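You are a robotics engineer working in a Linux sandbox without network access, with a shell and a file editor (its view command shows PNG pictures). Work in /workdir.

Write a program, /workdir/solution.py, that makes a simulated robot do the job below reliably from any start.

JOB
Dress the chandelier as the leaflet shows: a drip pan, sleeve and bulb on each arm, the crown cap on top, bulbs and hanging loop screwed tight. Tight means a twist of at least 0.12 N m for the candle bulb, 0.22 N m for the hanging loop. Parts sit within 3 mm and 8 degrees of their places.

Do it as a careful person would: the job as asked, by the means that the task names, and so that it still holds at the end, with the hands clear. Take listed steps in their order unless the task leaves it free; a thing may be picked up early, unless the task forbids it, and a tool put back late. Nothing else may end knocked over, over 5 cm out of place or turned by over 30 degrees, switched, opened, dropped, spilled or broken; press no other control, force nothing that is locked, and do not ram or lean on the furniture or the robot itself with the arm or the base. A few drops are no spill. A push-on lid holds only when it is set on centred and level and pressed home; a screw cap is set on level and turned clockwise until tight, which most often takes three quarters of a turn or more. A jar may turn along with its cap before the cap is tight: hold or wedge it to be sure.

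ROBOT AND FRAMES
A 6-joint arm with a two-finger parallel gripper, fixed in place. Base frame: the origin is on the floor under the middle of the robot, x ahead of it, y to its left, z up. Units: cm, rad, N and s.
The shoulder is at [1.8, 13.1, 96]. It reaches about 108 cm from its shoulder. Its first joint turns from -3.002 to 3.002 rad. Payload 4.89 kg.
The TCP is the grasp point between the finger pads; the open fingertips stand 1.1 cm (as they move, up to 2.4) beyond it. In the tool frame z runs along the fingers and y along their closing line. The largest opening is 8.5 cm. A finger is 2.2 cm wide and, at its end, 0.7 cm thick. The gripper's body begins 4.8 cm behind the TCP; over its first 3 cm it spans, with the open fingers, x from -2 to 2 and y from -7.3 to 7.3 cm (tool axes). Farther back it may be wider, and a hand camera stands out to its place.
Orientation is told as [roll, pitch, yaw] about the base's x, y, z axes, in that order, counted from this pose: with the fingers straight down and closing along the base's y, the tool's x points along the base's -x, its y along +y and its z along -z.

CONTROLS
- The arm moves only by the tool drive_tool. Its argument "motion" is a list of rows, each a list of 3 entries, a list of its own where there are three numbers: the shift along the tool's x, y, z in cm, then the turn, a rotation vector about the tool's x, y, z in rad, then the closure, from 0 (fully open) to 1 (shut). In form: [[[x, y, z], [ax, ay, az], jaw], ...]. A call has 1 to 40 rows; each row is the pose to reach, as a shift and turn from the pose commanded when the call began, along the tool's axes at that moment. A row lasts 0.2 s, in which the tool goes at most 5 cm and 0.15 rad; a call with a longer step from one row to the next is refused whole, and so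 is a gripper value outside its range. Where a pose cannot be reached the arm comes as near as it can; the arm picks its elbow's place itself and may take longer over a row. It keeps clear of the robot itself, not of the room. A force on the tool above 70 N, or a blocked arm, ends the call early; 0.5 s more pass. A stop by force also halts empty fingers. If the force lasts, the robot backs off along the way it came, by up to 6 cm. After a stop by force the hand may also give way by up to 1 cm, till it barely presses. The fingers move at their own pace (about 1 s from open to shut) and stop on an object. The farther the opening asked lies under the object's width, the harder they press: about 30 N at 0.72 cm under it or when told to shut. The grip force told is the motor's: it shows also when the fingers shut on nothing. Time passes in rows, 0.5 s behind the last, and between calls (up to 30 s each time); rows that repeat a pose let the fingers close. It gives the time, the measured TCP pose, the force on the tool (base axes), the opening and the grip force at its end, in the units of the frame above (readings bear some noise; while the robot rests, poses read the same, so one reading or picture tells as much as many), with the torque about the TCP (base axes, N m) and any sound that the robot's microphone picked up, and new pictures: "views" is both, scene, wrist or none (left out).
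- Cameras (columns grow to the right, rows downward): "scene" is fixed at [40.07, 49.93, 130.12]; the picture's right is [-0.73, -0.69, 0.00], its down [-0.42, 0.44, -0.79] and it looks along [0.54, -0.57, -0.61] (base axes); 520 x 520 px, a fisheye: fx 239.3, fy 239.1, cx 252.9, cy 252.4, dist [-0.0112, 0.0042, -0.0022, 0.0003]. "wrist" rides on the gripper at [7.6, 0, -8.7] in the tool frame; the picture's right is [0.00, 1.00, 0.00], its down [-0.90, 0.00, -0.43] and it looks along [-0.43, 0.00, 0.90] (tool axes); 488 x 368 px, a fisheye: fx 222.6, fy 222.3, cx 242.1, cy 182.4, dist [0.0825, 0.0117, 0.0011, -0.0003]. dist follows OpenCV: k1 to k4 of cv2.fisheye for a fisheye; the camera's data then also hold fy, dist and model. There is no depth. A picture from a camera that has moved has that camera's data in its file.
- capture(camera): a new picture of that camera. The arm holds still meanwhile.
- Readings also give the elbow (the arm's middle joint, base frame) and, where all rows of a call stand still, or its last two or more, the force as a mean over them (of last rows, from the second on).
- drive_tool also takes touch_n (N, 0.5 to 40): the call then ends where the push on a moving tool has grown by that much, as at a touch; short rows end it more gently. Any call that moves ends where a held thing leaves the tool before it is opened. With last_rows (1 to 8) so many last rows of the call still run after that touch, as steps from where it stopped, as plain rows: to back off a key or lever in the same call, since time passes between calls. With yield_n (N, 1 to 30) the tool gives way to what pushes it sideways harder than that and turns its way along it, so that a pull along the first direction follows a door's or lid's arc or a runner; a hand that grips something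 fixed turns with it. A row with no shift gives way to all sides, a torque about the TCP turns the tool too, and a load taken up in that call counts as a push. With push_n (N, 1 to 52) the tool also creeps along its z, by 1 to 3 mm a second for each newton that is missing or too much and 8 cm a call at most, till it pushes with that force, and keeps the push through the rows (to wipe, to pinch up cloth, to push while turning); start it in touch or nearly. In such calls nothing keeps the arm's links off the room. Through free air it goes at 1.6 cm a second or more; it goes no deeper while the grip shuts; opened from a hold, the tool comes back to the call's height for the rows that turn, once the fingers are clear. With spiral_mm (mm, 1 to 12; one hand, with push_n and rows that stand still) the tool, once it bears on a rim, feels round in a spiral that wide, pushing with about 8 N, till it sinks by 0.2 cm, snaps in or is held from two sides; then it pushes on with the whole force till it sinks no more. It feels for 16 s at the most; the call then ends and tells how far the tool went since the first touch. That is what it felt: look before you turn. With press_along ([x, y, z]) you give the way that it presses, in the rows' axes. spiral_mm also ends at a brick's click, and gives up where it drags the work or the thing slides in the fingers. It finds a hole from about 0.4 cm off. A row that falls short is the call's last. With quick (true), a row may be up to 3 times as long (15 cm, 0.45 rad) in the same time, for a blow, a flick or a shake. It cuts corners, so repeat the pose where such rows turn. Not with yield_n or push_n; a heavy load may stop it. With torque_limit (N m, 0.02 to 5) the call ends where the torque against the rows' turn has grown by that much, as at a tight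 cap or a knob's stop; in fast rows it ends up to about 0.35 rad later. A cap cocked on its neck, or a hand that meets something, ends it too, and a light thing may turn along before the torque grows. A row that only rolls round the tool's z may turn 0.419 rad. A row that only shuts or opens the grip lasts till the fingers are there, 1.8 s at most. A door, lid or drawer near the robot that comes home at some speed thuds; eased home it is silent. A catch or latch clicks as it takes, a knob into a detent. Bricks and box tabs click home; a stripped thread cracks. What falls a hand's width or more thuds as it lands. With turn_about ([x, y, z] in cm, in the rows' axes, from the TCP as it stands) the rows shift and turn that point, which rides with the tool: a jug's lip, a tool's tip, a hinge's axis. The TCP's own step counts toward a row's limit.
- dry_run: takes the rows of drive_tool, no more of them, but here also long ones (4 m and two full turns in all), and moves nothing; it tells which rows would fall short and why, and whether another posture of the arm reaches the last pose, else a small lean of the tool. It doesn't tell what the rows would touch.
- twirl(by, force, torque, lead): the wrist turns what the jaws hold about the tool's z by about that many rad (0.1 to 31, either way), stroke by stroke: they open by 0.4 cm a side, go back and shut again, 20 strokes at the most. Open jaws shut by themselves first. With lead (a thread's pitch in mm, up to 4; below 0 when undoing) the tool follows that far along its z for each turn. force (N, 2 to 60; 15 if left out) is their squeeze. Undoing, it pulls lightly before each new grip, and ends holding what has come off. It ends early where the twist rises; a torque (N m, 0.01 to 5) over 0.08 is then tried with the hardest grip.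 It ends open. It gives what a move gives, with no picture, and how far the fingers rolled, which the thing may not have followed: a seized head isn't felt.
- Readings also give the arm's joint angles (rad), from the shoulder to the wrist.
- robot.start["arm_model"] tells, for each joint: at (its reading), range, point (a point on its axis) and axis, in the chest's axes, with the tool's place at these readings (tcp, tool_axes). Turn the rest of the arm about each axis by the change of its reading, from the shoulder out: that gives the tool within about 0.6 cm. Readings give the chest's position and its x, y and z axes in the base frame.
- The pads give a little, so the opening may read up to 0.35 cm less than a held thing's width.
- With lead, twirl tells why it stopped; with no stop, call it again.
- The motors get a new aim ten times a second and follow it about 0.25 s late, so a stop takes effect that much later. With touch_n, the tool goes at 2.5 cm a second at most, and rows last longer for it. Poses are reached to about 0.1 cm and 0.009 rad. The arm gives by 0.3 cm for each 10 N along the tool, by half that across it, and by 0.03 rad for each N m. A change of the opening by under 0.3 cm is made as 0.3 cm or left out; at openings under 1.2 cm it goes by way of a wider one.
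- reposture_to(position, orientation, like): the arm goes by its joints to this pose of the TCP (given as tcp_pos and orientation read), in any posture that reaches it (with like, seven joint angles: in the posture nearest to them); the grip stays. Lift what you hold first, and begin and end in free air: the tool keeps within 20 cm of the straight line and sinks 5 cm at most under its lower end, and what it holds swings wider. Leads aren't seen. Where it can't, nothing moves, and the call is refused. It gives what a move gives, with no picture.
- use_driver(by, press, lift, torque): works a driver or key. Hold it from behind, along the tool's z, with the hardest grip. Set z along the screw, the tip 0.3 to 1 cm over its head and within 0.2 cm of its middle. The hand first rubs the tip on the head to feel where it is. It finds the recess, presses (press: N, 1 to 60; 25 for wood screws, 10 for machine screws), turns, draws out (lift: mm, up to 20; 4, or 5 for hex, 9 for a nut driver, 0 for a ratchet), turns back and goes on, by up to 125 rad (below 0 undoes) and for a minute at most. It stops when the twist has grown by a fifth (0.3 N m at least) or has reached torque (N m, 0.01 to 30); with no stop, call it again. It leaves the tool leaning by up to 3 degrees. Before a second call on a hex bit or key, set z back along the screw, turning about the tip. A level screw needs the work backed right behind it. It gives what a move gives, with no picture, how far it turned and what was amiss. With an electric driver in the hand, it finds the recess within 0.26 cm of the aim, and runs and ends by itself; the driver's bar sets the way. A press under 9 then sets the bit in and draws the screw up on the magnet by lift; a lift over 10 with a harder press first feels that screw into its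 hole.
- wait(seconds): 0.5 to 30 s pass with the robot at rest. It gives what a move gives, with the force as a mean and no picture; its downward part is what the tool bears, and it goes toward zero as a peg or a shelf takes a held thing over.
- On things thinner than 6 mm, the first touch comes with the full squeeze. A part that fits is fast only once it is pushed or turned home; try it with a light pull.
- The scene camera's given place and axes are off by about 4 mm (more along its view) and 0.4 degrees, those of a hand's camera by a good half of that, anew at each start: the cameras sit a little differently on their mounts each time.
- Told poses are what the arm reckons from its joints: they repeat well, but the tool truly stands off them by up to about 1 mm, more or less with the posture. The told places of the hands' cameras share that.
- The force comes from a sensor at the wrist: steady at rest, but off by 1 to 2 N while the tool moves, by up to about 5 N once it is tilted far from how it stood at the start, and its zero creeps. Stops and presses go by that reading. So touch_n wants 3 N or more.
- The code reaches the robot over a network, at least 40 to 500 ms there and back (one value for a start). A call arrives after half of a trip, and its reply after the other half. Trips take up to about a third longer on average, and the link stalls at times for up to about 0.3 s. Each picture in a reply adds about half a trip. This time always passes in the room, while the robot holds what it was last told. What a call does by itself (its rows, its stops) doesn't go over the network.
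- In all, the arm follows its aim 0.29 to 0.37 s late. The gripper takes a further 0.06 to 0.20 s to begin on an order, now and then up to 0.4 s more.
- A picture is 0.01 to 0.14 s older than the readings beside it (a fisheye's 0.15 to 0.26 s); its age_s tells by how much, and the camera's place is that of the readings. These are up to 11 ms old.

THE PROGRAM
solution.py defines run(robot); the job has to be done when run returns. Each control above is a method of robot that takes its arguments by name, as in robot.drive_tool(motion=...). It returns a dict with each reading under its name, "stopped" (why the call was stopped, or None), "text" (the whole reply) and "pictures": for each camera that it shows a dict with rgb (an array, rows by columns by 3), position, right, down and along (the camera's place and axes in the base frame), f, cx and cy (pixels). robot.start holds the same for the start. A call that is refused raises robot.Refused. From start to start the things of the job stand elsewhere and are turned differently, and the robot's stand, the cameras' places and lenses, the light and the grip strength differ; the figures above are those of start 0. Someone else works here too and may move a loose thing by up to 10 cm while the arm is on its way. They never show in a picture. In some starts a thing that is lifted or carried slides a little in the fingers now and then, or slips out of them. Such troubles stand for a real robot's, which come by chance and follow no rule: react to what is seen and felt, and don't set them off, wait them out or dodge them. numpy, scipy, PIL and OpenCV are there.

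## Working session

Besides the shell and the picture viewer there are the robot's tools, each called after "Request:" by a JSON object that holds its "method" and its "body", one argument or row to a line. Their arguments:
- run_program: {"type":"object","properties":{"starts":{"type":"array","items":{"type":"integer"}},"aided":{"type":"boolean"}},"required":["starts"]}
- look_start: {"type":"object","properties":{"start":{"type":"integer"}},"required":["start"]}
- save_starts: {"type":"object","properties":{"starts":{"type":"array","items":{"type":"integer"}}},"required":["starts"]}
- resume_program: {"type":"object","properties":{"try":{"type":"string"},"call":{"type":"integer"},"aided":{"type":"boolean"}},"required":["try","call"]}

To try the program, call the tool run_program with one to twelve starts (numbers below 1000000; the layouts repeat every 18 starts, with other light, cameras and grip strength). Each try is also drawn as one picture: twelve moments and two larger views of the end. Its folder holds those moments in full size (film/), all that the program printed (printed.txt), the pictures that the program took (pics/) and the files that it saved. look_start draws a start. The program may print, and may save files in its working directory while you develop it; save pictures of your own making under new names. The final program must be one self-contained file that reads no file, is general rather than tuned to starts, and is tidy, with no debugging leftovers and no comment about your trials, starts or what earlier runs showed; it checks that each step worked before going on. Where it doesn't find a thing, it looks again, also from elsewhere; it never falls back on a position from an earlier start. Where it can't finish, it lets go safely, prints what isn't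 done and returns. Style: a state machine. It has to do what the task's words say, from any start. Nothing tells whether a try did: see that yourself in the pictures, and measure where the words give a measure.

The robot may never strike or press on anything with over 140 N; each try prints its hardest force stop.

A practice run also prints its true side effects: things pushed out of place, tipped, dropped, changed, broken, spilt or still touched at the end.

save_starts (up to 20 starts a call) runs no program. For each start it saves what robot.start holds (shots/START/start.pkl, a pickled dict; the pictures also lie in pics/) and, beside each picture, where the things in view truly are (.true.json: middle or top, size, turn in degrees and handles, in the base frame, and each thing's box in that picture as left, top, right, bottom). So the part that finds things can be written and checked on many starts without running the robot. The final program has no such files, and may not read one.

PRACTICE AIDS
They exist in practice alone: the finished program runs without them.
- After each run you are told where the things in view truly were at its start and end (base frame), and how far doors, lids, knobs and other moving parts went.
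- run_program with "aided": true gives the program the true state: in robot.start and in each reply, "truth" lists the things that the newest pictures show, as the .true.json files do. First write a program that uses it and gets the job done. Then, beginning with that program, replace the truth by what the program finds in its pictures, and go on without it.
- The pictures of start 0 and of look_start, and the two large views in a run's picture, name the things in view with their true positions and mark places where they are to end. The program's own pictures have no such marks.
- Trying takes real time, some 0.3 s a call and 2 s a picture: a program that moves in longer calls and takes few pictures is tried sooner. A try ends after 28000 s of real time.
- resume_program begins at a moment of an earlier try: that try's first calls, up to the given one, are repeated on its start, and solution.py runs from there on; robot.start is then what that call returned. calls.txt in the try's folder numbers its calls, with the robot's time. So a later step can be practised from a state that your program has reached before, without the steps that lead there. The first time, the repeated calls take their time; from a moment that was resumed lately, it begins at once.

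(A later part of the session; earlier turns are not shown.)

```bash
cd /workdir/dev; cat src/70_job.py
```

```text
# ---------------------------------------------------------------- the job

class Job:
    """The state machine. Each state is a method that does one step, checks it, and returns the next state."""
    PATIENCE = 48       # fresh starts and mishaps without progress, after which the job is given up
    # Rings of survey views about the arm's first axis: radius, degrees between views, tilt and swivel of the hand.
    SWEEPS = [[(51, 22, -.1, 0), (75, 14, -.05, 0)], [(42, 25, -.1, .9), (62, 17, -.1, -.9), (78, 15, .05, .9)],
              [(48, 21, -.1, -1.5), (68, 15, 0, 1.5)]]

    def __init__(self, robot):
        self.robot, self.arm, self.world = robot, Arm(robot), World()
        self.kinematics = Kinematics(robot.start)
        self.planner = Planner(self.kinematics, self.world)
        self.home = self.arm.pose
        self.seat, self.blue = UPRIGHT, None        # the camera's error on the hand, and the table's colour
        self.awkward = []                           # parts that are best taken before the chandelier fills
        self.thing = self.pick = self.delivery = None
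        self.venture = None                         # the pose that is to blame if the present step goes wrong
        self.held, self.aside = None, False         # the part's pose in the hand, and whether it goes back to the table
        self.towing = None                          # a part that the held sleeve is to move, and the sleeve's path
        self.arc, self.notch, self.turns = None, 0, 0.
        self.attempts = self.setbacks = 0

    def run(self):
        """Steps through the states. A failed step, a refused call or an unusable picture leads to recovery."""
        state = self.survey
        while state:
            try:
                state = state()
            except (Mishap, self.robot.Refused, ValueError, cv2.error) as trouble:
                print(f'{state.__name__}: {trouble}')
                self.setbacks += 1
                if state == self.finish:
                    break
                state = self.recover if self.setbacks < self.PATIENCE else self.finish
        for shape in ORDER[len(self.world.fitted):]:
            print(f'Not done: a {shape.name} is not on.')
        for thing in self.world.fitted:
            if thing.slack:
                print(f'Not done: a {thing.shape.name} is not tight.')

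    # ---- what the states share

    def look(self):
        view = View(self.robot.capture(camera='wrist')['pictures']['wrist'], self.blue, self.arm.pose, self.arm.opening)
        view.camera, self.blue = view.told * self.seat, view.blue
        return view

    def situation(self):
        """The space round the hand, its opening and its load."""
        if self.held:
            return self.planner.space(self.thing), self.arm.opening, placed(self.held, self.thing.shape.spheres)
        return self.planner.space(), self.arm.opening, None

    def withdraw(self, planned=None):
        """Leaves a tight place; if no better way is found, by the one planned before, or else as the hand came in."""
        (space, opening, load), arm = self.situation(), self.arm
        if space.clearance(arm.aim, opening, load) < Space.FREE:
            way = space.way_out(arm.aim, opening, load) or planned
            arrived = arm.creep(way, .5, 15) if way else arm.retrace()
            if not arrived or space.clearance(arm.aim, opening, load) < Space.SAFE:
                raise Mishap(arm.stopped or 'the hand is hemmed in')

    def travel(self, goal, opening=None):
        """Goes to a pose in the open; tells whether it got there. The fingers narrow before, but widen only there."""
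        arm, opening = self.arm, opening or self.arm.asked
        arm.jaws(min(opening, arm.asked))
        arm.anchor()
        space, width, load = self.situation()
        legs, arm.trail = space.route(arm.aim, goal, width, load), []
        arrived = legs and all(arm.follow([leg.at(i) for i in range(len(leg.p) - 1, 0, -2)][::-1]) for leg in legs)
        if legs and arm.stopped:
            raise Mishap(arm.stopped)
        if arrived:
            arm.jaws(opening)
        return bool(arrived)

    def sweep(self, rings):
        """Pictures from above, from all places on these rings that look onto the table."""
        origin, views = self.kinematics.origin * (1, 1, 0), []
        ground = level_grid((-110, -130), (130, 130), 1.5) + UP * TABLE
        blue = np.zeros(ground.shape[:2], np.uint8)
        poses = [Pose(origin + radius * heading(a) + UP * 109, hand_axes(a + swivel, tilt))
                 for radius, step, tilt, swivel in rings for a in np.radians(np.arange(-130 // step * step, 131, step))]
        seen = [View(picture) for picture in self.robot.start['pictures'].values()]
        while True:
            for view in seen:
                blue |= View.sample(view.share('table') * view.free, view.pixels(ground)) > .7
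            hull = cv2.convexHull(np.float32(ground[largest_patch(blue, 3)][:, :2]))
            wanted = [i for i, a in enumerate(poses) if cv2.pointPolygonTest(hull, a.p[:2].tolist(), True) > -9]
            if not wanted:
                return views
            pose = poses.pop(min(wanted, key=lambda i: np.linalg.norm(poses[i].p - self.arm.pose.p)))
            seen = [self.look()] if self.travel(pose, OPEN) else []
            views += seen

    def circle(self, target, swivels, tilt, places):
        """Pictures of a point from several sides, with the point at one of these places in the tool frame."""
        views = []
        for R in hand_axes(self.kinematics.outward(target) + np.radians(swivels), tilt):
            if any(self.travel(Pose(target - R @ place, R)) for place in places):
                views.append(self.look())
        return views

    def sight_part(self, view):
        """Measures the part on the table in a picture; if nothing of it shows there, it is struck off."""
        found = self.world.measure_nearby(self.thing, view)
        if found.seen > .5 and found.match < .15:
            self.world.loose.remove(self.thing)
            raise Mishap(f'the {self.thing.shape.name} is no longer where it was')
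        return found

    def has_grip(self, width):
        return self.arm.squeeze > 6 and abs(self.arm.opening - width) < .75

    def has_swung(self):
        """Whether the hand has strayed to find the post, as when the part has swung between the pads; notes how far."""
        tool, ahead = self.arm.pose, unit(np.cross(self.arm.pose.R[:, 1], UP))
        stray, part = (tool.p - self.delivery.release.p) @ ahead, tool * self.held
        if abs(stray) < .25:
            return False
        centre = (part * self.pick.grip.frame).p
        self.held = tool.inverse() * part.turned(shortest_turn(UP, unit(centre - part.p + stray * ahead)), centre)
        return True

    def let_go(self, opening=None):
        self.held = None
        self.arm.jaws(opening or self.pick.grip.width + 1.6)
        self.withdraw()

    def swing(self, notch):
        """Moves the open fingers along their arc round the part."""
        notches = np.linspace(self.notch, notch, 2 + abs(notch - self.notch) // 2).round().astype(int)
        if not self.arm.follow([self.arc.at(i).moved(self.thing.pose.p) for i in notches]):
            raise Mishap(f'the hand cannot get round the {self.thing.shape.name}')
        self.notch = notch

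    # ---- the states

    def survey(self):
        """Finds the chandelier, the furnishings and all loose parts."""
        world, views = self.world, []
        for count, rings in enumerate(self.SWEEPS):
            views += self.sweep(rings)
            if not views:
                raise Mishap('the hand cannot get over the table')
            if not world.chandelier:
                if not world.find_chandelier(views):
                    continue
                views += self.circle(world.chandelier.pose.p + 14 * UP, (-150, -80, 80, 150), -.1,
                                     [(-15, 0, 20), (-11, 0, 20), (-7, 0, 21)])
                found, self.seat = calibrate(world.chandelier.pose, views)
                world.chandelier.pose = found.pose
            elif count == 1:
                views += self.circle(world.chandelier.pose.p, (-150, -90, -30, 30, 90, 150), .1,
                                     [(-16, 0, 26), (-14, 0, 33), (-8, 0, 36)])
            world.find_furnishings(views)
            if world.find_parts(views, leaning=count > 0):
                break
        if not world.chandelier:
            raise Mishap('the chandelier is not in sight')
        self.awkward = [t for t in world.loose if self.planner.cornered(t)]
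        return self.choose

    def choose(self):
        """Picks the next part of the leaflet's order, or a part that has to be set aside first."""
        world, planner = self.world, self.planner
        self.thing, self.setbacks = next((t for t in world.fitted if t.slack), None), self.setbacks + 1
        if self.setbacks > self.PATIENCE or len(world.fitted) == len(ORDER) and not self.thing:
            return self.finish
        if self.thing:
            return self.check
        shape = ORDER[len(world.fitted)]
        loose = sorted(world.loose, key=lambda t: (world.failures(t), t not in self.awkward))
        due = [t for t in loose if t.shape is shape]
        urgent = [t for t in due if t in self.awkward]
        trapped = [t for t in loose if t in self.awkward and t not in due]

        def blockers(things):
            return (other for t in things for other in planner.blockers(t))
        tactics = [(2 * trapped, 'aside'), (blockers(trapped), 'aside'), (trapped, 'tow'),
                   (urgent, 'fit'), (urgent, 'aside'), (blockers(urgent), 'aside'), (urgent, 'tow'),
                   (due, 'fit'), (due, 'aside'), (blockers(due), 'aside'), (due, 'tow')]
        for thing, tactic in ((t, tactic) for things, tactic in tactics for t in things):
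            self.aside = tactic != 'fit'
            self.pick, path = planner.tow(thing) if tactic == 'tow' else (planner.fetch(thing, self.aside), None)
            if self.pick:
                self.thing, self.towing = self.pick.thing, (thing, path) if tactic == 'tow' else None
                return self.approach
        raise Mishap(f'no {shape.name} is within reach')

    def approach(self):
        """Goes over the part, measures it again, and puts the open fingers round it."""
        thing, pick = self.thing, self.pick
        way, self.venture = [pick.pose] + pick.empty, pick.pose
        if not self.travel(way[-1], pick.opening):
            raise Mishap(f'no way leads to the {thing.shape.name}')
        view = self.look()
        found = self.sight_part(view)
        if wrong_way_round(thing.shape, found, view, self.world.sight(view, thing.spheres, thing)):
            thing.pose = reversed_pose(BULB, found.pose)
            return self.choose
        if found.seen > .25:
            if found.match < (.4 if thing.studied else .62):
                return self.study
            shift, thing.pose = found.pose * thing.pose.inverse(), found.pose
            if np.dot(pick.pose.gap(shift * pick.pose), (1, 3)) > .6:
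                return self.choose
            self.pick = pick._replace(part=shift * pick.part, pose=shift * pick.pose)
            way = [shift * pose for pose in way]
        way = self.planner.space(thing).eased(way, pick.opening, thing)
        self.arm.anchor()
        if not self.arm.creep(way[::-1]) and self.arm.pose.gap(way[0])[0] > .25:
            self.arm.retrace()
            raise Mishap(f'the fingers touched something on the way to the {thing.shape.name}')
        return self.grip

    def study(self):
        """Looks from several sides at a part that does not show as expected: it may lean on something."""
        thing, world, views = self.thing, self.world, [self.look()]
        views += self.circle(thing.middle, (-130, -45, 45, 130), .3, [(2, 0, 10), (0, 0, 16), (-2, 0, 26)])
        masks = [world.sight(view, thing.spheres, thing) for view in views]
        fits = [measure(thing.shape, thing.pose, views, masks) for measure in (world.measure, world.measure_leaning)]
        found = max(fits, key=lambda f: f.match)
        if found.match < .3:
            world.loose.remove(thing)
        if found.match < .45 or thing.studied:
            raise Mishap(f'the {thing.shape.name} cannot be made out')
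        thing.pose, thing.studied = found.pose, True
        return self.choose

    def grip(self):
        """Centres the fingers by a last picture, closes them, and lifts."""
        thing, pick, arm = self.thing, self.pick, self.arm
        found = self.sight_part(self.look())
        shift = found.pose * thing.pose.inverse() if found.match > .5 and found.seen > .25 else UPRIGHT
        pose, part, thing.pose = shift * pick.pose, shift * pick.part, shift * thing.pose
        if np.dot(pose.gap(pick.pose), (1, 3)) > 1:
            self.withdraw(pick.empty)
            return self.choose
        if pose.gap(arm.pose)[0] > .08:
            arm.anchor()
            arm.creep([pose], .1)
        for harder in (0, .35):
            arm.jaws(pick.grip.width - .45 - harder)
            if arm.squeeze > 10:
                break
        if not self.has_grip(pick.grip.width):
            raise Mishap(f'the fingers missed the {thing.shape.name}')
        held = arm.pose.inverse() * part
        centre = (held * pick.grip.frame).p
        if pick.grip.firm:
            held = held.turned(shortest_turn(held.R[:, 2], unit(held.R[:, 2] * (1, 0, 1))), centre)
        self.held, self.attempts = held.moved(np.array([0, -pick.grip.aside - centre[1], 0])), 0
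        thing.pose = part
        try:
            self.withdraw(pick.laden)
        except Mishap:
            stuck = self.has_grip(pick.grip.width)
            if stuck:
                arm.creep([pose], .3)
            self.let_go(pick.opening)
            spot = self.world.post_under(thing)
            if not stuck or not thing.slack or spot is None:
                raise
            # A bulb or loop that its post does not let go is on it after all, and only has to be screwed tight.
            self.world.put_on(thing, spot, part.R)
            return self.embrace
        return self.tow if self.towing else self.carry

    def tow(self):
        """Moves a part that is out of reach to a better place, with the end of the held sleeve."""
        (far, points), arm = self.towing, self.arm
        self.held = arm.pose.inverse() * fit_in_hand(SLEEVE, arm.pose * self.held, self.look(), .12).pose
        way = self.planner.pull(far, points, self.thing, self.held)
        if not way or not self.travel(way[0]) or not self.has_grip(self.pick.grip.width):
            raise Mishap(f'the sleeve did not get to the {far.shape.name}')
        arm.anchor()
        if not arm.creep(way, touch=7):
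            raise Mishap('the sleeve caught on something')
        far.pose = far.pose.moved(points[-2] - points[0])
        self.withdraw()
        return self.carry

    def carry(self):
        """Brings the part over its post, or over a free place on the table."""
        thing, width = self.thing, self.pick.grip.width
        ends = (self.planner.set_downs if self.aside else self.planner.deliveries)(thing, self.held, width)
        self.venture = None
        self.delivery = next((end for end in ends[:12] if self.travel(end.look)), None)
        if not self.delivery:
            raise Mishap(f'there is no way with the {thing.shape.name}')
        if not self.has_grip(width):
            raise Mishap(f'the {thing.shape.name} has slipped out')
        self.venture = self.delivery.release
        return self.set_down if self.aside else self.align

    def set_down(self):
        """Lays the part on the table and measures where it has come to rest."""
        thing, arm = self.thing, self.arm
        if arm.creep([self.delivery.hover], touch=6):
            arm.creep([self.delivery.release.moved(UP * -.3)], .1, 5)
        thing.pose = arm.pose * self.held
        thing.pose = thing.pose.moved(UP * (TABLE - thing.lowest))
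        self.let_go()
        if thing.leaning or self.towing:
            return self.survey
        found = self.sight_part(self.look())
        if found.match < .45:
            raise Mishap(f'the {thing.shape.name} is not where it was laid')
        thing.pose, self.awkward = found.pose, [t for t in self.awkward if t is not thing]
        return self.choose

    def align(self):
        """Measures the part in the hand and its post in one picture, and brings the one over the other."""
        thing, arm, mount = self.thing, self.arm, MOUNTS[self.thing.shape]
        view = self.look()
        drop = (self.delivery.release * self.held).p[2] - TABLE
        found = fit_in_hand(thing.shape, arm.pose * self.held, view, .05 if self.attempts else .12)
        slid, self.held = found.pose.gap(arm.pose * self.held), arm.pose.inverse() * found.pose
        if wrong_way_round(thing.shape, found, view, view.free):
            self.held, thing.pose = reversed_pose(BULB, self.held), reversed_pose(BULB, thing.pose)
            raise Mishap('the bulb is held end for end')
        if np.dot(slid, (1, 5)) > .8 and self.attempts < 3:
            self.attempts += 1
            return self.carry
        post = UPRIGHT.moved(self.delivery.spot)
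        mask = self.world.sight(view, placed(post, mount.post.spheres), thing)
        mask &= view.clear_of(placed(found.pose, thing.shape.spheres))
        seen = fit(mount.post, post, [view], [mask], (.08, .08, .03, 1e-4, 1e-4, 1e-4), spans=(3, 2, 1.5, 1, 1))
        spot = (seen.pose.p if seen.match > .4 and seen.seen > .2 else post.p) * (1, 1, 0) + UP * TABLE
        upright = Pose(spot, shortest_turn(found.pose.R[:, 2], UP) @ found.pose.R) * self.held.inverse()
        self.delivery = self.delivery._replace(hover=upright.moved(UP * (mount.entry + .4)),
                                               release=upright.moved(UP * drop))
        arm.anchor()
        if not arm.follow([self.delivery.hover.moved(UP * .6)], 1.5):
            raise Mishap(arm.stopped or 'the arm fell short')
        return self.insert

    def insert(self):
        """Lowers the part onto its post; where it lands on something, the wrist feels round for the way in."""
        thing, arm, mount, delivery = self.thing, self.arm, MOUNTS[self.thing.shape], self.delivery
        end = delivery.release.moved(UP * (.1 if thing.shape in (PAN, SLEEVE) else -.5))
        mouth = delivery.hover.moved(-UP * min(2., delivery.hover.p[2] - end.p[2]))

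        def excess():
            """How far the part is still too high, if it is still held."""
            return (arm.pose * self.held).p[2] - TABLE - mount.caught if self.has_grip(self.pick.grip.width) else 0.
        for goal, step, touch in ((delivery.hover, .3, 6), (mouth, .12, 6), (end, .3, 7)):
            arm.anchor()
            if not arm.creep([goal], step, touch):
                break
        confined = (thing.shape is LOOP or excess() > 0) and arm.feel()
        leaning = confined and thing.shape is BULB and self.has_swung()
        way_back = [arm.aim.moved(UP * (delivery.look.p - arm.aim.p)), delivery.look]
        if (leaning or excess() > .3 * confined) and arm.creep(way_back, .5, 12):
            self.attempts += 1
            if self.attempts > 3:
                raise Mishap(f'the {thing.shape.name} does not go on')
            return self.align
        self.world.put_on(thing, delivery.spot, (delivery.release * self.held).R)
        self.let_go()
        return self.check

    def check(self):
        """Looks whether the part sits where it belongs, from more sides if one picture leaves a doubt."""
        thing, world, views = self.thing, self.world, [self.look()]
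        for swivels in ((), (-60, 0, 60), (-120, 120, 180)):
            views += self.circle(thing.middle, swivels, .45, [(4, 0, 10), (3, 0, 15), (2, 0, 20)]) if swivels else []
            found = world.measure_on_post(thing, views, TABLE + MOUNTS[thing.shape].entry + .3)
            off = found.pose.gap(thing.pose)[0] + .5 * np.linalg.norm(found.pose.R[:, 2] - UP)
            if found.match > .5 and found.seen > .3 and off < .45:
                self.venture, self.setbacks = None, self.setbacks * thing.slack
                return self.embrace if thing.slack else self.choose
        if thing.shape in THREADS and not thing.slack:
            thing.slack = True
            raise Mishap(f'the {thing.shape.name} is not home')
        found = max(found, world.measure_askew(thing, views), key=lambda f: f.match)
        world.fitted.remove(thing)
        world.loose.append(thing)
        if thing.shape in TOPPLES:
            thing.pose = thing.pose * upside_down(.4 if thing.shape is PAN else 1.5)
            flipped = world.measure_on_post(thing, views)
            found = flipped if flipped.match > found.match - .05 else found
        thing.pose = found.pose
        raise Mishap(f'the {thing.shape.name} does not sit on its post')

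    def embrace(self):
        """Puts the open fingers round a bulb or the loop, and finds its axis by pictures from two sides."""
        thing, arm, thread = self.thing, self.arm, THREADS[self.thing.shape]
        self.arc, self.turns, space = self.planner.arc(thing), 0., self.planner.space()
        for self.notch in range(0, len(self.arc.p) if self.arc else 0, NOTCHES // 12):
            pose = self.arc.at(self.notch).moved(thing.pose.p)
            way = space.way_out(pose, thread.clearing)
            if way and self.travel(way[-1], thread.clearing):
                break
        else:
            raise Mishap(f'the hand cannot get round the {thing.shape.name}')
        arm.anchor()
        if not arm.creep(way[::-1] + [pose]):
            raise Mishap(f'the fingers touched the {thing.shape.name} too soon')
        views = []
        for notch in (min(NOTCHES // 4, len(self.arc.p) - 1), 0):
            self.swing(notch)
            views.append(self.look())
        found = self.world.measure_on_post(thing, views)
        if found.match > .35:
            thing.pose = Pose(np.append(found.pose.p[:2], thing.pose.p[2]), axes(UP, found.pose.R[:, 0]))
        arm.anchor()
        return self.stroke

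    def stroke(self):
        """Grips the part and turns it clockwise, to the arc's end or until the wrist feels the twist that it needs."""
        thing, arm, arc = self.thing, self.arm, self.arc
        thread, mount = THREADS[thing.shape], MOUNTS[thing.shape]
        by_faces = abs(arc.R[:NOTCHES // 2 + 1, :, 1] @ thing.pose.R[:, 0]).argmin()
        self.swing(by_faces if thing.shape is LOOP else 0)
        idle, twist, bias = arm.twist(thing.pose.p, 2), 0., arm.force
        arm.jaws(thread.holding)
        if not self.has_grip(thread.width):
            raise Mishap(f'the fingers missed the {thing.shape.name}')
        while self.notch < len(arc.p) - 1 and twist < thread.twist:
            # A push from the side shows that the true axis lies that way.
            push = (arm.force - bias) * (1, 1, 0)
            thing.pose = thing.pose.moved(.015 * (push - np.clip(push, -2.5, 2.5)))
            gently = twist > .35 * thread.twist or arm.stopped
            steps = np.arange(min(2 if gently else 38, len(arc.p) - self.notch))
            poses = [arc.at(self.notch + i).moved(thing.pose.p - UP * thread.lead * i / NOTCHES) for i in steps]
            if not arm.follow(poses[1:], **({} if gently else {'torque_limit': .4 * thread.twist})) and gently:
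                raise Mishap(f'the hand cannot turn the {thing.shape.name}')
            done = np.argmin([pose.gap(arm.aim)[1] for pose in poses])
            self.notch, self.turns = self.notch + done, self.turns + done / NOTCHES
            down = -UP * done / NOTCHES
            thing.pose = Pose(thing.pose.p + down * thread.lead, turn(down * 2 * np.pi) @ thing.pose.R)
            twist = abs(arm.twist(thing.pose.p) - idle)
        loaded = arm.twist(thing.pose.p, 4 if twist > .5 * thread.twist else 1)
        arm.jaws(thread.clearing)
        thing.pose.p[2] = max(thing.pose.p[2], TABLE + mount.home)
        if twist > .5 * thread.twist and abs(loaded - arm.twist(thing.pose.p, 4)) > .85 * thread.twist:
            thing.pose.p[2], thing.slack = TABLE + mount.home, False
            self.withdraw()
            return self.check
        if self.turns > (mount.rest - mount.home) / thread.lead + 4:
            raise Mishap(f'the {thing.shape.name} does not get tight')
        return self.stroke

    def recover(self):
        """Puts down what is still held and gets clear, before looking at everything again."""
        if self.venture:
            self.world.failed.append(self.venture)
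        self.venture = None
        if self.held and self.has_grip(self.pick.grip.width):
            self.aside = True
            self.withdraw()
            return self.carry
        self.held = None
        if self.arm.squeeze > 3:
            self.arm.jaws(self.arm.opening + 1.2)
        self.withdraw()
        return self.survey

    def finish(self):
        """Lowers what is still held until it rests on something, and takes the hand clear of the work."""
        if self.arm.squeeze > 3:
            if self.held:
                below = self.arm.aim.moved(-UP * np.arange(0, 80, .5)[:, None])
                barred = self.planner.space(self.thing).clearance(below, self.arm.opening) < Space.TIGHT
                self.arm.creep([below.at(max(barred.argmax() - 1, 0))], .5, 7)
            self.held = None
            self.arm.jaws(self.arm.opening + 1.6)
        self.withdraw()
        self.travel(self.home)


def run(robot):
    Job(robot).run()
```

```bash
cd /workdir/dev; cat src/10_head.py src/20_hand.py src/60_arm.py
```

```text
"""Dresses a four-light chandelier: drip pans, sleeves, bulbs, crown cap, hanging loop, in the leaflet's order.

The wrist camera surveys the table and calibrates itself on the chandelier. Each part is then measured, picked,
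measured again in the hand, put on and checked; bulbs and loop are turned until the wrist feels them tight.
Lengths are in cm, angles in rad, all in the base frame unless a name says otherwise.
"""
import copy
import itertools
import math
from collections import namedtuple
from dataclasses import dataclass, field

import cv2
import numpy as np
from scipy.spatial import cKDTree
from scipy.spatial.transform import Rotation

UP = np.array([0., 0., 1.])
TABLE = 74.0


# ---------------------------------------------------------------- geometry

def unit(v):
    return v / np.linalg.norm(v, axis=-1, keepdims=True)


def heading(angle):
    return np.array([math.cos(angle), math.sin(angle), 0.])


def bearing(v):
    return math.atan2(v[1], v[0])


def turn(vector):
    return Rotation.from_rotvec(vector).as_matrix()


def turn_of(matrix):
    return Rotation.from_matrix(matrix).as_rotvec()


def axes(z, x):
    """The frame with this z axis whose x axis is nearest to x."""
    z = unit(np.asarray(z, float))
    x = unit(x - z * (x @ z))
    return np.column_stack([x, np.cross(z, x), z])


def shortest_turn(a, b):
    """The rotation that takes direction a to direction b."""
    normal = np.cross(a, b)
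    sine = np.linalg.norm(normal)
    return turn(normal / max(sine, 1e-9) * math.atan2(sine, a @ b))


def hand_axes(azimuth, tilt=0., roll=0.):
    """Tool axes: the camera looks toward azimuth, the fingers swing that way by tilt, and the jaws slope by roll."""
    angles = np.stack(np.broadcast_arrays(roll, -tilt, azimuth), -1)
    return Rotation.from_euler('xyz', angles).as_matrix() * (-1, 1, -1)


class Pose(namedtuple('Pose', 'p R')):
    """A place p and axes R (as columns), or a whole array of them."""

    @staticmethod
    def stack(poses):
        return Pose(np.array([a.p for a in poses]), np.array([a.R for a in poses]))

    def at(self, index):
        return Pose(self.p[index], self.R[index])

    def __mul__(self, other):
        return Pose(self.p + (self.R @ other.p[..., None])[..., 0], self.R @ other.R)

    def inverse(self):
        return Pose(-self.R.T @ self.p, self.R.T)

    def apply(self, points):
        return points @ self.R.T + self.p

    def moved(self, shift):
        p = self.p + shift
        return Pose(p, np.broadcast_to(self.R, p.shape + (3,)).copy())

    def turned(self, rotation, about):
        return Pose(about + rotation @ (self.p - about), rotation @ self.R)

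    def blend(self, other, share):
        return Pose(self.p + share * (other.p - self.p), self.R @ turn(share * turn_of(self.R.T @ other.R)))

    def gap(self, other):
        """Distance and angle to another pose."""
        return np.linalg.norm(other.p - self.p), np.linalg.norm(turn_of(self.R.T @ other.R))


def along(poses, step, angle):
    """The straight legs between poses, cut into pieces no longer than step and angle; without the first pose."""
    cut = []
    for a, b in zip(poses, poses[1:]):
        distance, swing = a.gap(b)
        n = max(1, math.ceil(distance / step), math.ceil(swing / angle))
        cut += [a.blend(b, i / n) for i in range(1, n)] + [b]
    return cut


def nearest(poses, pose):
    """The index of the one among poses that is most like pose."""
    return int(np.argmin([np.dot(a.gap(pose), (1, 10)) for a in poses]))


class Kinematics:
    """Closed-form model of the six-joint arm, sized from the robot's own description."""
    LIVE = [0, 1, 3, 4, 5, 6]
    # The number and radius of the spheres along upper arm, elbow, forearm and the three wrist housings.
    LINKS = [(6, 7.), (2, 7.), (13, 6.4), (5, 4.7), (6, 4.7), (6, 4.5)]
    RADII = np.concatenate([[radius] * count for count, radius in LINKS])
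    NEAR_HAND = np.s_[17:23]        # those of them that the hand and its camera can fold back onto

    def __init__(self, start):
        model = start['arm_model']
        point, axis = np.array(model['point'])[self.LIVE], np.array(model['axis'])[self.LIVE]
        self.low, self.high = np.array(model['range'])[self.LIVE].T
        self.origin = np.array(start['chest position']) + point[0]

        def across(v):
            return np.linalg.norm(v - axis[1] * (v @ axis[1]))
        wrist = point[4] + axis[4] * ((point[5] - point[4]) @ axis[4])
        self.upper, self.fore = across(point[2] - point[1]), across(point[3] - point[2])
        self.side = (wrist - point[0]) @ axis[1]
        self.link = across(wrist - point[3])
        self.hand = np.linalg.norm(np.array(model['tcp']) - wrist)

    def chain(self, q):
        """For joint angles (n, 6): the tool's poses, and the centres (n, m, 3) of the spheres that enclose the arm."""
        zero = np.zeros(len(q))
        out = np.stack([np.cos(q[:, 0]), np.sin(q[:, 0]), zero], 1)
        side = np.stack([-out[:, 1], out[:, 0], zero], 1)

        def lean(a):
            return out * np.sin(a)[:, None] + UP * np.cos(a)[:, None]
        pitch = q[:, 1] + q[:, 2] - q[:, 3]
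        elbow = self.origin + self.upper * lean(q[:, 1])
        end = elbow + self.fore * lean(q[:, 1] + q[:, 2])
        link = lean(pitch + np.pi / 2)
        knee = end + self.side * side
        wrist = knee + self.link * link
        z = lean(pitch + np.pi) * np.sin(q[:, 4:5]) + side * np.cos(q[:, 4:5])
        x = -link * np.cos(q[:, 5:]) - np.cross(z, link) * np.sin(q[:, 5:])
        links = [((self.origin + elbow) / 2 + 13.8 * side, elbow + 13.8 * side), (elbow + 10 * side, elbow + 4 * side),
                 (elbow + .6 * side, end + .6 * side + 1.4 * unit(end - elbow)), (end, knee),
                 (knee - 3.5 * link, wrist), (wrist - 3.5 * z, wrist + 12 * z)]
        centres = np.hstack([np.linspace(a, b, count, axis=1) for (a, b), (count, _) in zip(links, self.LINKS)])
        return Pose(wrist + self.hand * z, np.stack([x, np.cross(z, x), z], 2)), centres

    def solve(self, poses):
        """Joint angles (n, 6) for poses, and how far (rad) each stays from limits and singular postures."""
        p, R = poses.p.reshape(-1, 3), poses.R.reshape(-1, 3, 3)
        x, z = R[:, :, 0], R[:, :, 2]
        w = p - self.hand * z - self.origin
        flat = np.maximum(np.hypot(w[:, 0], w[:, 1]), self.side + 1e-6)
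        q1 = np.arctan2(w[:, 1], w[:, 0]) - np.arcsin(self.side / flat)
        out = np.stack([np.cos(q1), np.sin(q1), 0 * q1], 1)
        q5 = np.arccos(np.clip(z[:, 1] * out[:, 0] - z[:, 0] * out[:, 1], -1, 1))
        pitch = np.arctan2(-(z * out).sum(1), -z[:, 2])
        link = out * np.cos(pitch)[:, None] - UP * np.sin(pitch)[:, None]
        q6 = np.arctan2(-(x * np.cross(z, link)).sum(1), -(x * link).sum(1))
        w = w - self.link * link
        r, h = (w * out).sum(1), w[:, 2]
        bend = (r * r + h * h - self.upper ** 2 - self.fore ** 2) / (2 * self.upper * self.fore)
        q3 = np.arccos(np.clip(bend, -1, 1))
        q2 = np.arctan2(r, h) - np.arctan2(self.fore * np.sin(q3), self.upper + self.fore * np.cos(q3))
        q = np.stack([q1, q2, q3, q2 + q3 - pitch, q5, q6], 1)
        slack = np.minimum(q - self.low, self.high - q).min(1) - .04
        return q, np.minimum.reduce([slack, q3 - .15, 2.55 - q3, q5 - .35, np.pi - .35 - q5])

    def outward(self, point):
        """The azimuth in which the arm points when the hand is over this point."""
        w = point[:2] - self.origin[:2]
        return bearing(w) - math.asin(min(1., self.side / np.linalg.norm(w)))


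# ---------------------------------------------------------------- the hand

OPEN = 8.5
PAD = 1.1           # half the width of a finger pad


def fingertip(opening):
    """How far the fingertips stand beyond the TCP; the linkage pushes them out as it closes."""
    return math.sqrt(5.71 ** 2 - (opening / 2 - .54) ** 2) - 3.19


def hand_boxes(opening):
    """Boxes (n, 2, 3: low and high corner) that enclose the gripper and its camera, in the tool frame."""
    h, tip = opening / 2, fingertip(opening)
    wide = 6.4 + .12 * opening
    finger = [[(-PAD, h, tip - 1.6), (PAD, h + .8, tip)],
              [(-1.3, h, tip - 4.2), (1.3, h + 1.45, tip - 1.6)],
              [(-2, h, -4.8), (2, h + 3.2, tip - 4)],
              [(-1.45, h, -4.8), (1.45, (h + 3.2 + wide) / 2, -3.1)]]
    mirrored = [[(a[0], -b[1], a[2]), (b[0], -a[1], b[2])] for a, b in finger]
    body = [[(-2, -h - 2.8, -9.9), (2, h + 2.8, -4.8)],
            [(-1.45, -wide, -9.9), (1.45, wide, -4.8)],
            [(-5.9, -2.2, -12.8), (3.3, 2.2, -6.4)],
            [(3.3, -1., -13.2), (7., 1., -10.5)],
            [(6.3, -1.6, -12.2), (10.2, 1.6, -8.2)]]
    return np.array(finger + mirrored + body)


def hand_gap(poses, opening, spheres):
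    """How far the hand stays from some spheres in each of a row of poses, up to a few cm."""
    gap, boxes, middles = np.full(len(poses.p), 3.), hand_boxes(opening), poses.p - 4 * poses.R[:, :, 2]
    spheres = spheres[((spheres[:, :3] > middles.min(0) - 17) & (spheres[:, :3] < middles.max(0) + 17)).all(1)]
    local = np.float32(spheres[:, :3]) @ np.float32(poses.R) - np.float32(poses.p[:, None] @ poses.R)
    x, y, z = local[..., 0], local[..., 1], local[..., 2]
    pose, sphere = np.nonzero((abs(x - 2) < 11) & (abs(y) < 10.5) & (abs(z + 5.5) < 11))
    x, y, z = (abs(v[pose, sphere] - np.float32((low + high) / 2)[:, None]) - np.float32((high - low) / 2)[:, None]
               for v, (low, high) in zip((x, y, z), boxes.T))
    outside = np.sqrt(np.maximum(x, 0) ** 2 + np.maximum(y, 0) ** 2 + np.maximum(z, 0) ** 2)
    np.minimum.at(gap, pose, (outside + np.minimum(np.maximum(np.maximum(x, y), z), 0)).min(0) - spheres[sphere, 3])
    return gap
# ---------------------------------------------------------------- moving

class Mishap(Exception):
    """A step did not go as planned."""


class Arm:
    """Sends the tool along paths of base-frame poses and keeps the latest readings."""

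    def __init__(self, robot):
        self.robot = robot
        self.read(robot.start)
        self.aim, self.asked = self.pose, OPEN      # the pose and the opening that were commanded last
        self.trail = []                             # the poses that the tool has crept through since it left the open

    def read(self, reply):
        self.pose = Pose(np.array(reply['tcp_pos'], float),
                         Rotation.from_euler('xyz', reply['orientation']).as_matrix() * (-1, 1, -1))
        self.opening, self.squeeze = reply['gripper_width'], reply['gripper_force']
        self.force, self.torque = np.array(reply['contact_force'], float), np.array(reply['torque'], float)
        self.stopped = reply['stopped']

    def send(self, poses, **limits):
        """One call with these rows. Rows count from the commanded pose, which has to be reckoned along."""
        back = self.aim.inverse()
        rows = [[(back * a).p.tolist(), turn_of((back * a).R).tolist(), 1 - self.asked / OPEN] for a in poses]
        self.read(self.robot.drive_tool(motion=rows, **limits))
        distance, angle = poses[-1].gap(self.pose)
        arrived = not self.stopped and distance < .8 + .01 * self.aim.gap(poses[-1])[0] and angle < .1
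        if self.stopped and 'measured' not in self.stopped:
            passed = [self.aim] + along([self.aim] + poses, .05, .005)
            self.aim = passed[nearest(passed, self.pose)]
        else:
            self.aim = poses[-1] if arrived else self.pose
        return arrived

    def anchor(self):
        """Counts the next move from where the tool truly is, which takes out the error of the moves before."""
        self.aim = self.pose

    def follow(self, poses, step=4.5, angle=.14, **limits):
        """Goes through the poses in straight legs; tells whether the tool got to the end."""
        rows = along([self.aim] + list(poses), step, angle)
        while rows:
            n = next((i for i, a in enumerate(rows) if i == 39 or self.aim.gap(a)[1] > 2.8), len(rows))
            now, rows = rows[:n], rows[n:]
            if not self.send(now if rows else now + now[-1:], **limits):
                return False
        return True

    def creep(self, poses, step=.4, touch=8):
        """The same, slowly, and only until the tool touches something."""
        way = [self.aim] + along([self.aim] + list(poses), step, step / 12)
        arrived = self.follow(poses, step, step / 12, touch_n=touch)
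        self.trail = self.trail + way[:nearest(way, self.aim)]
        return arrived

    def retrace(self):
        """Creeps back along the trail, or upward if there is none; tells whether the tool got to the end."""
        trail = self.trail or [self.aim.moved(3 * UP)]
        arrived = self.creep(trail[::-1], .5, 15)
        self.trail = trail[:nearest(trail, self.aim)]
        return arrived

    def feel(self):
        """Presses down lightly and feels round in a spiral; tells whether the load came to be held from the sides."""
        self.send([self.aim] * 3, push_n=6, spiral_mm=4, press_along=(-UP @ self.aim.R).tolist())
        self.anchor()
        return 'two sides' in (self.stopped or '')

    def twist(self, axis, readings=1):
        """The torque about the upright through this point, as the mean of some readings."""
        total = 0.
        for i in range(readings):
            if i:
                self.send([self.aim])
            total += self.torque[2] + np.cross(self.pose.p - axis, self.force)[2] / 100
        return total / readings

    def jaws(self, opening):
        before, self.asked = self.asked, float(np.clip(opening, 0, OPEN))
        if self.asked != before:
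            self.send([self.aim] * 3)
```

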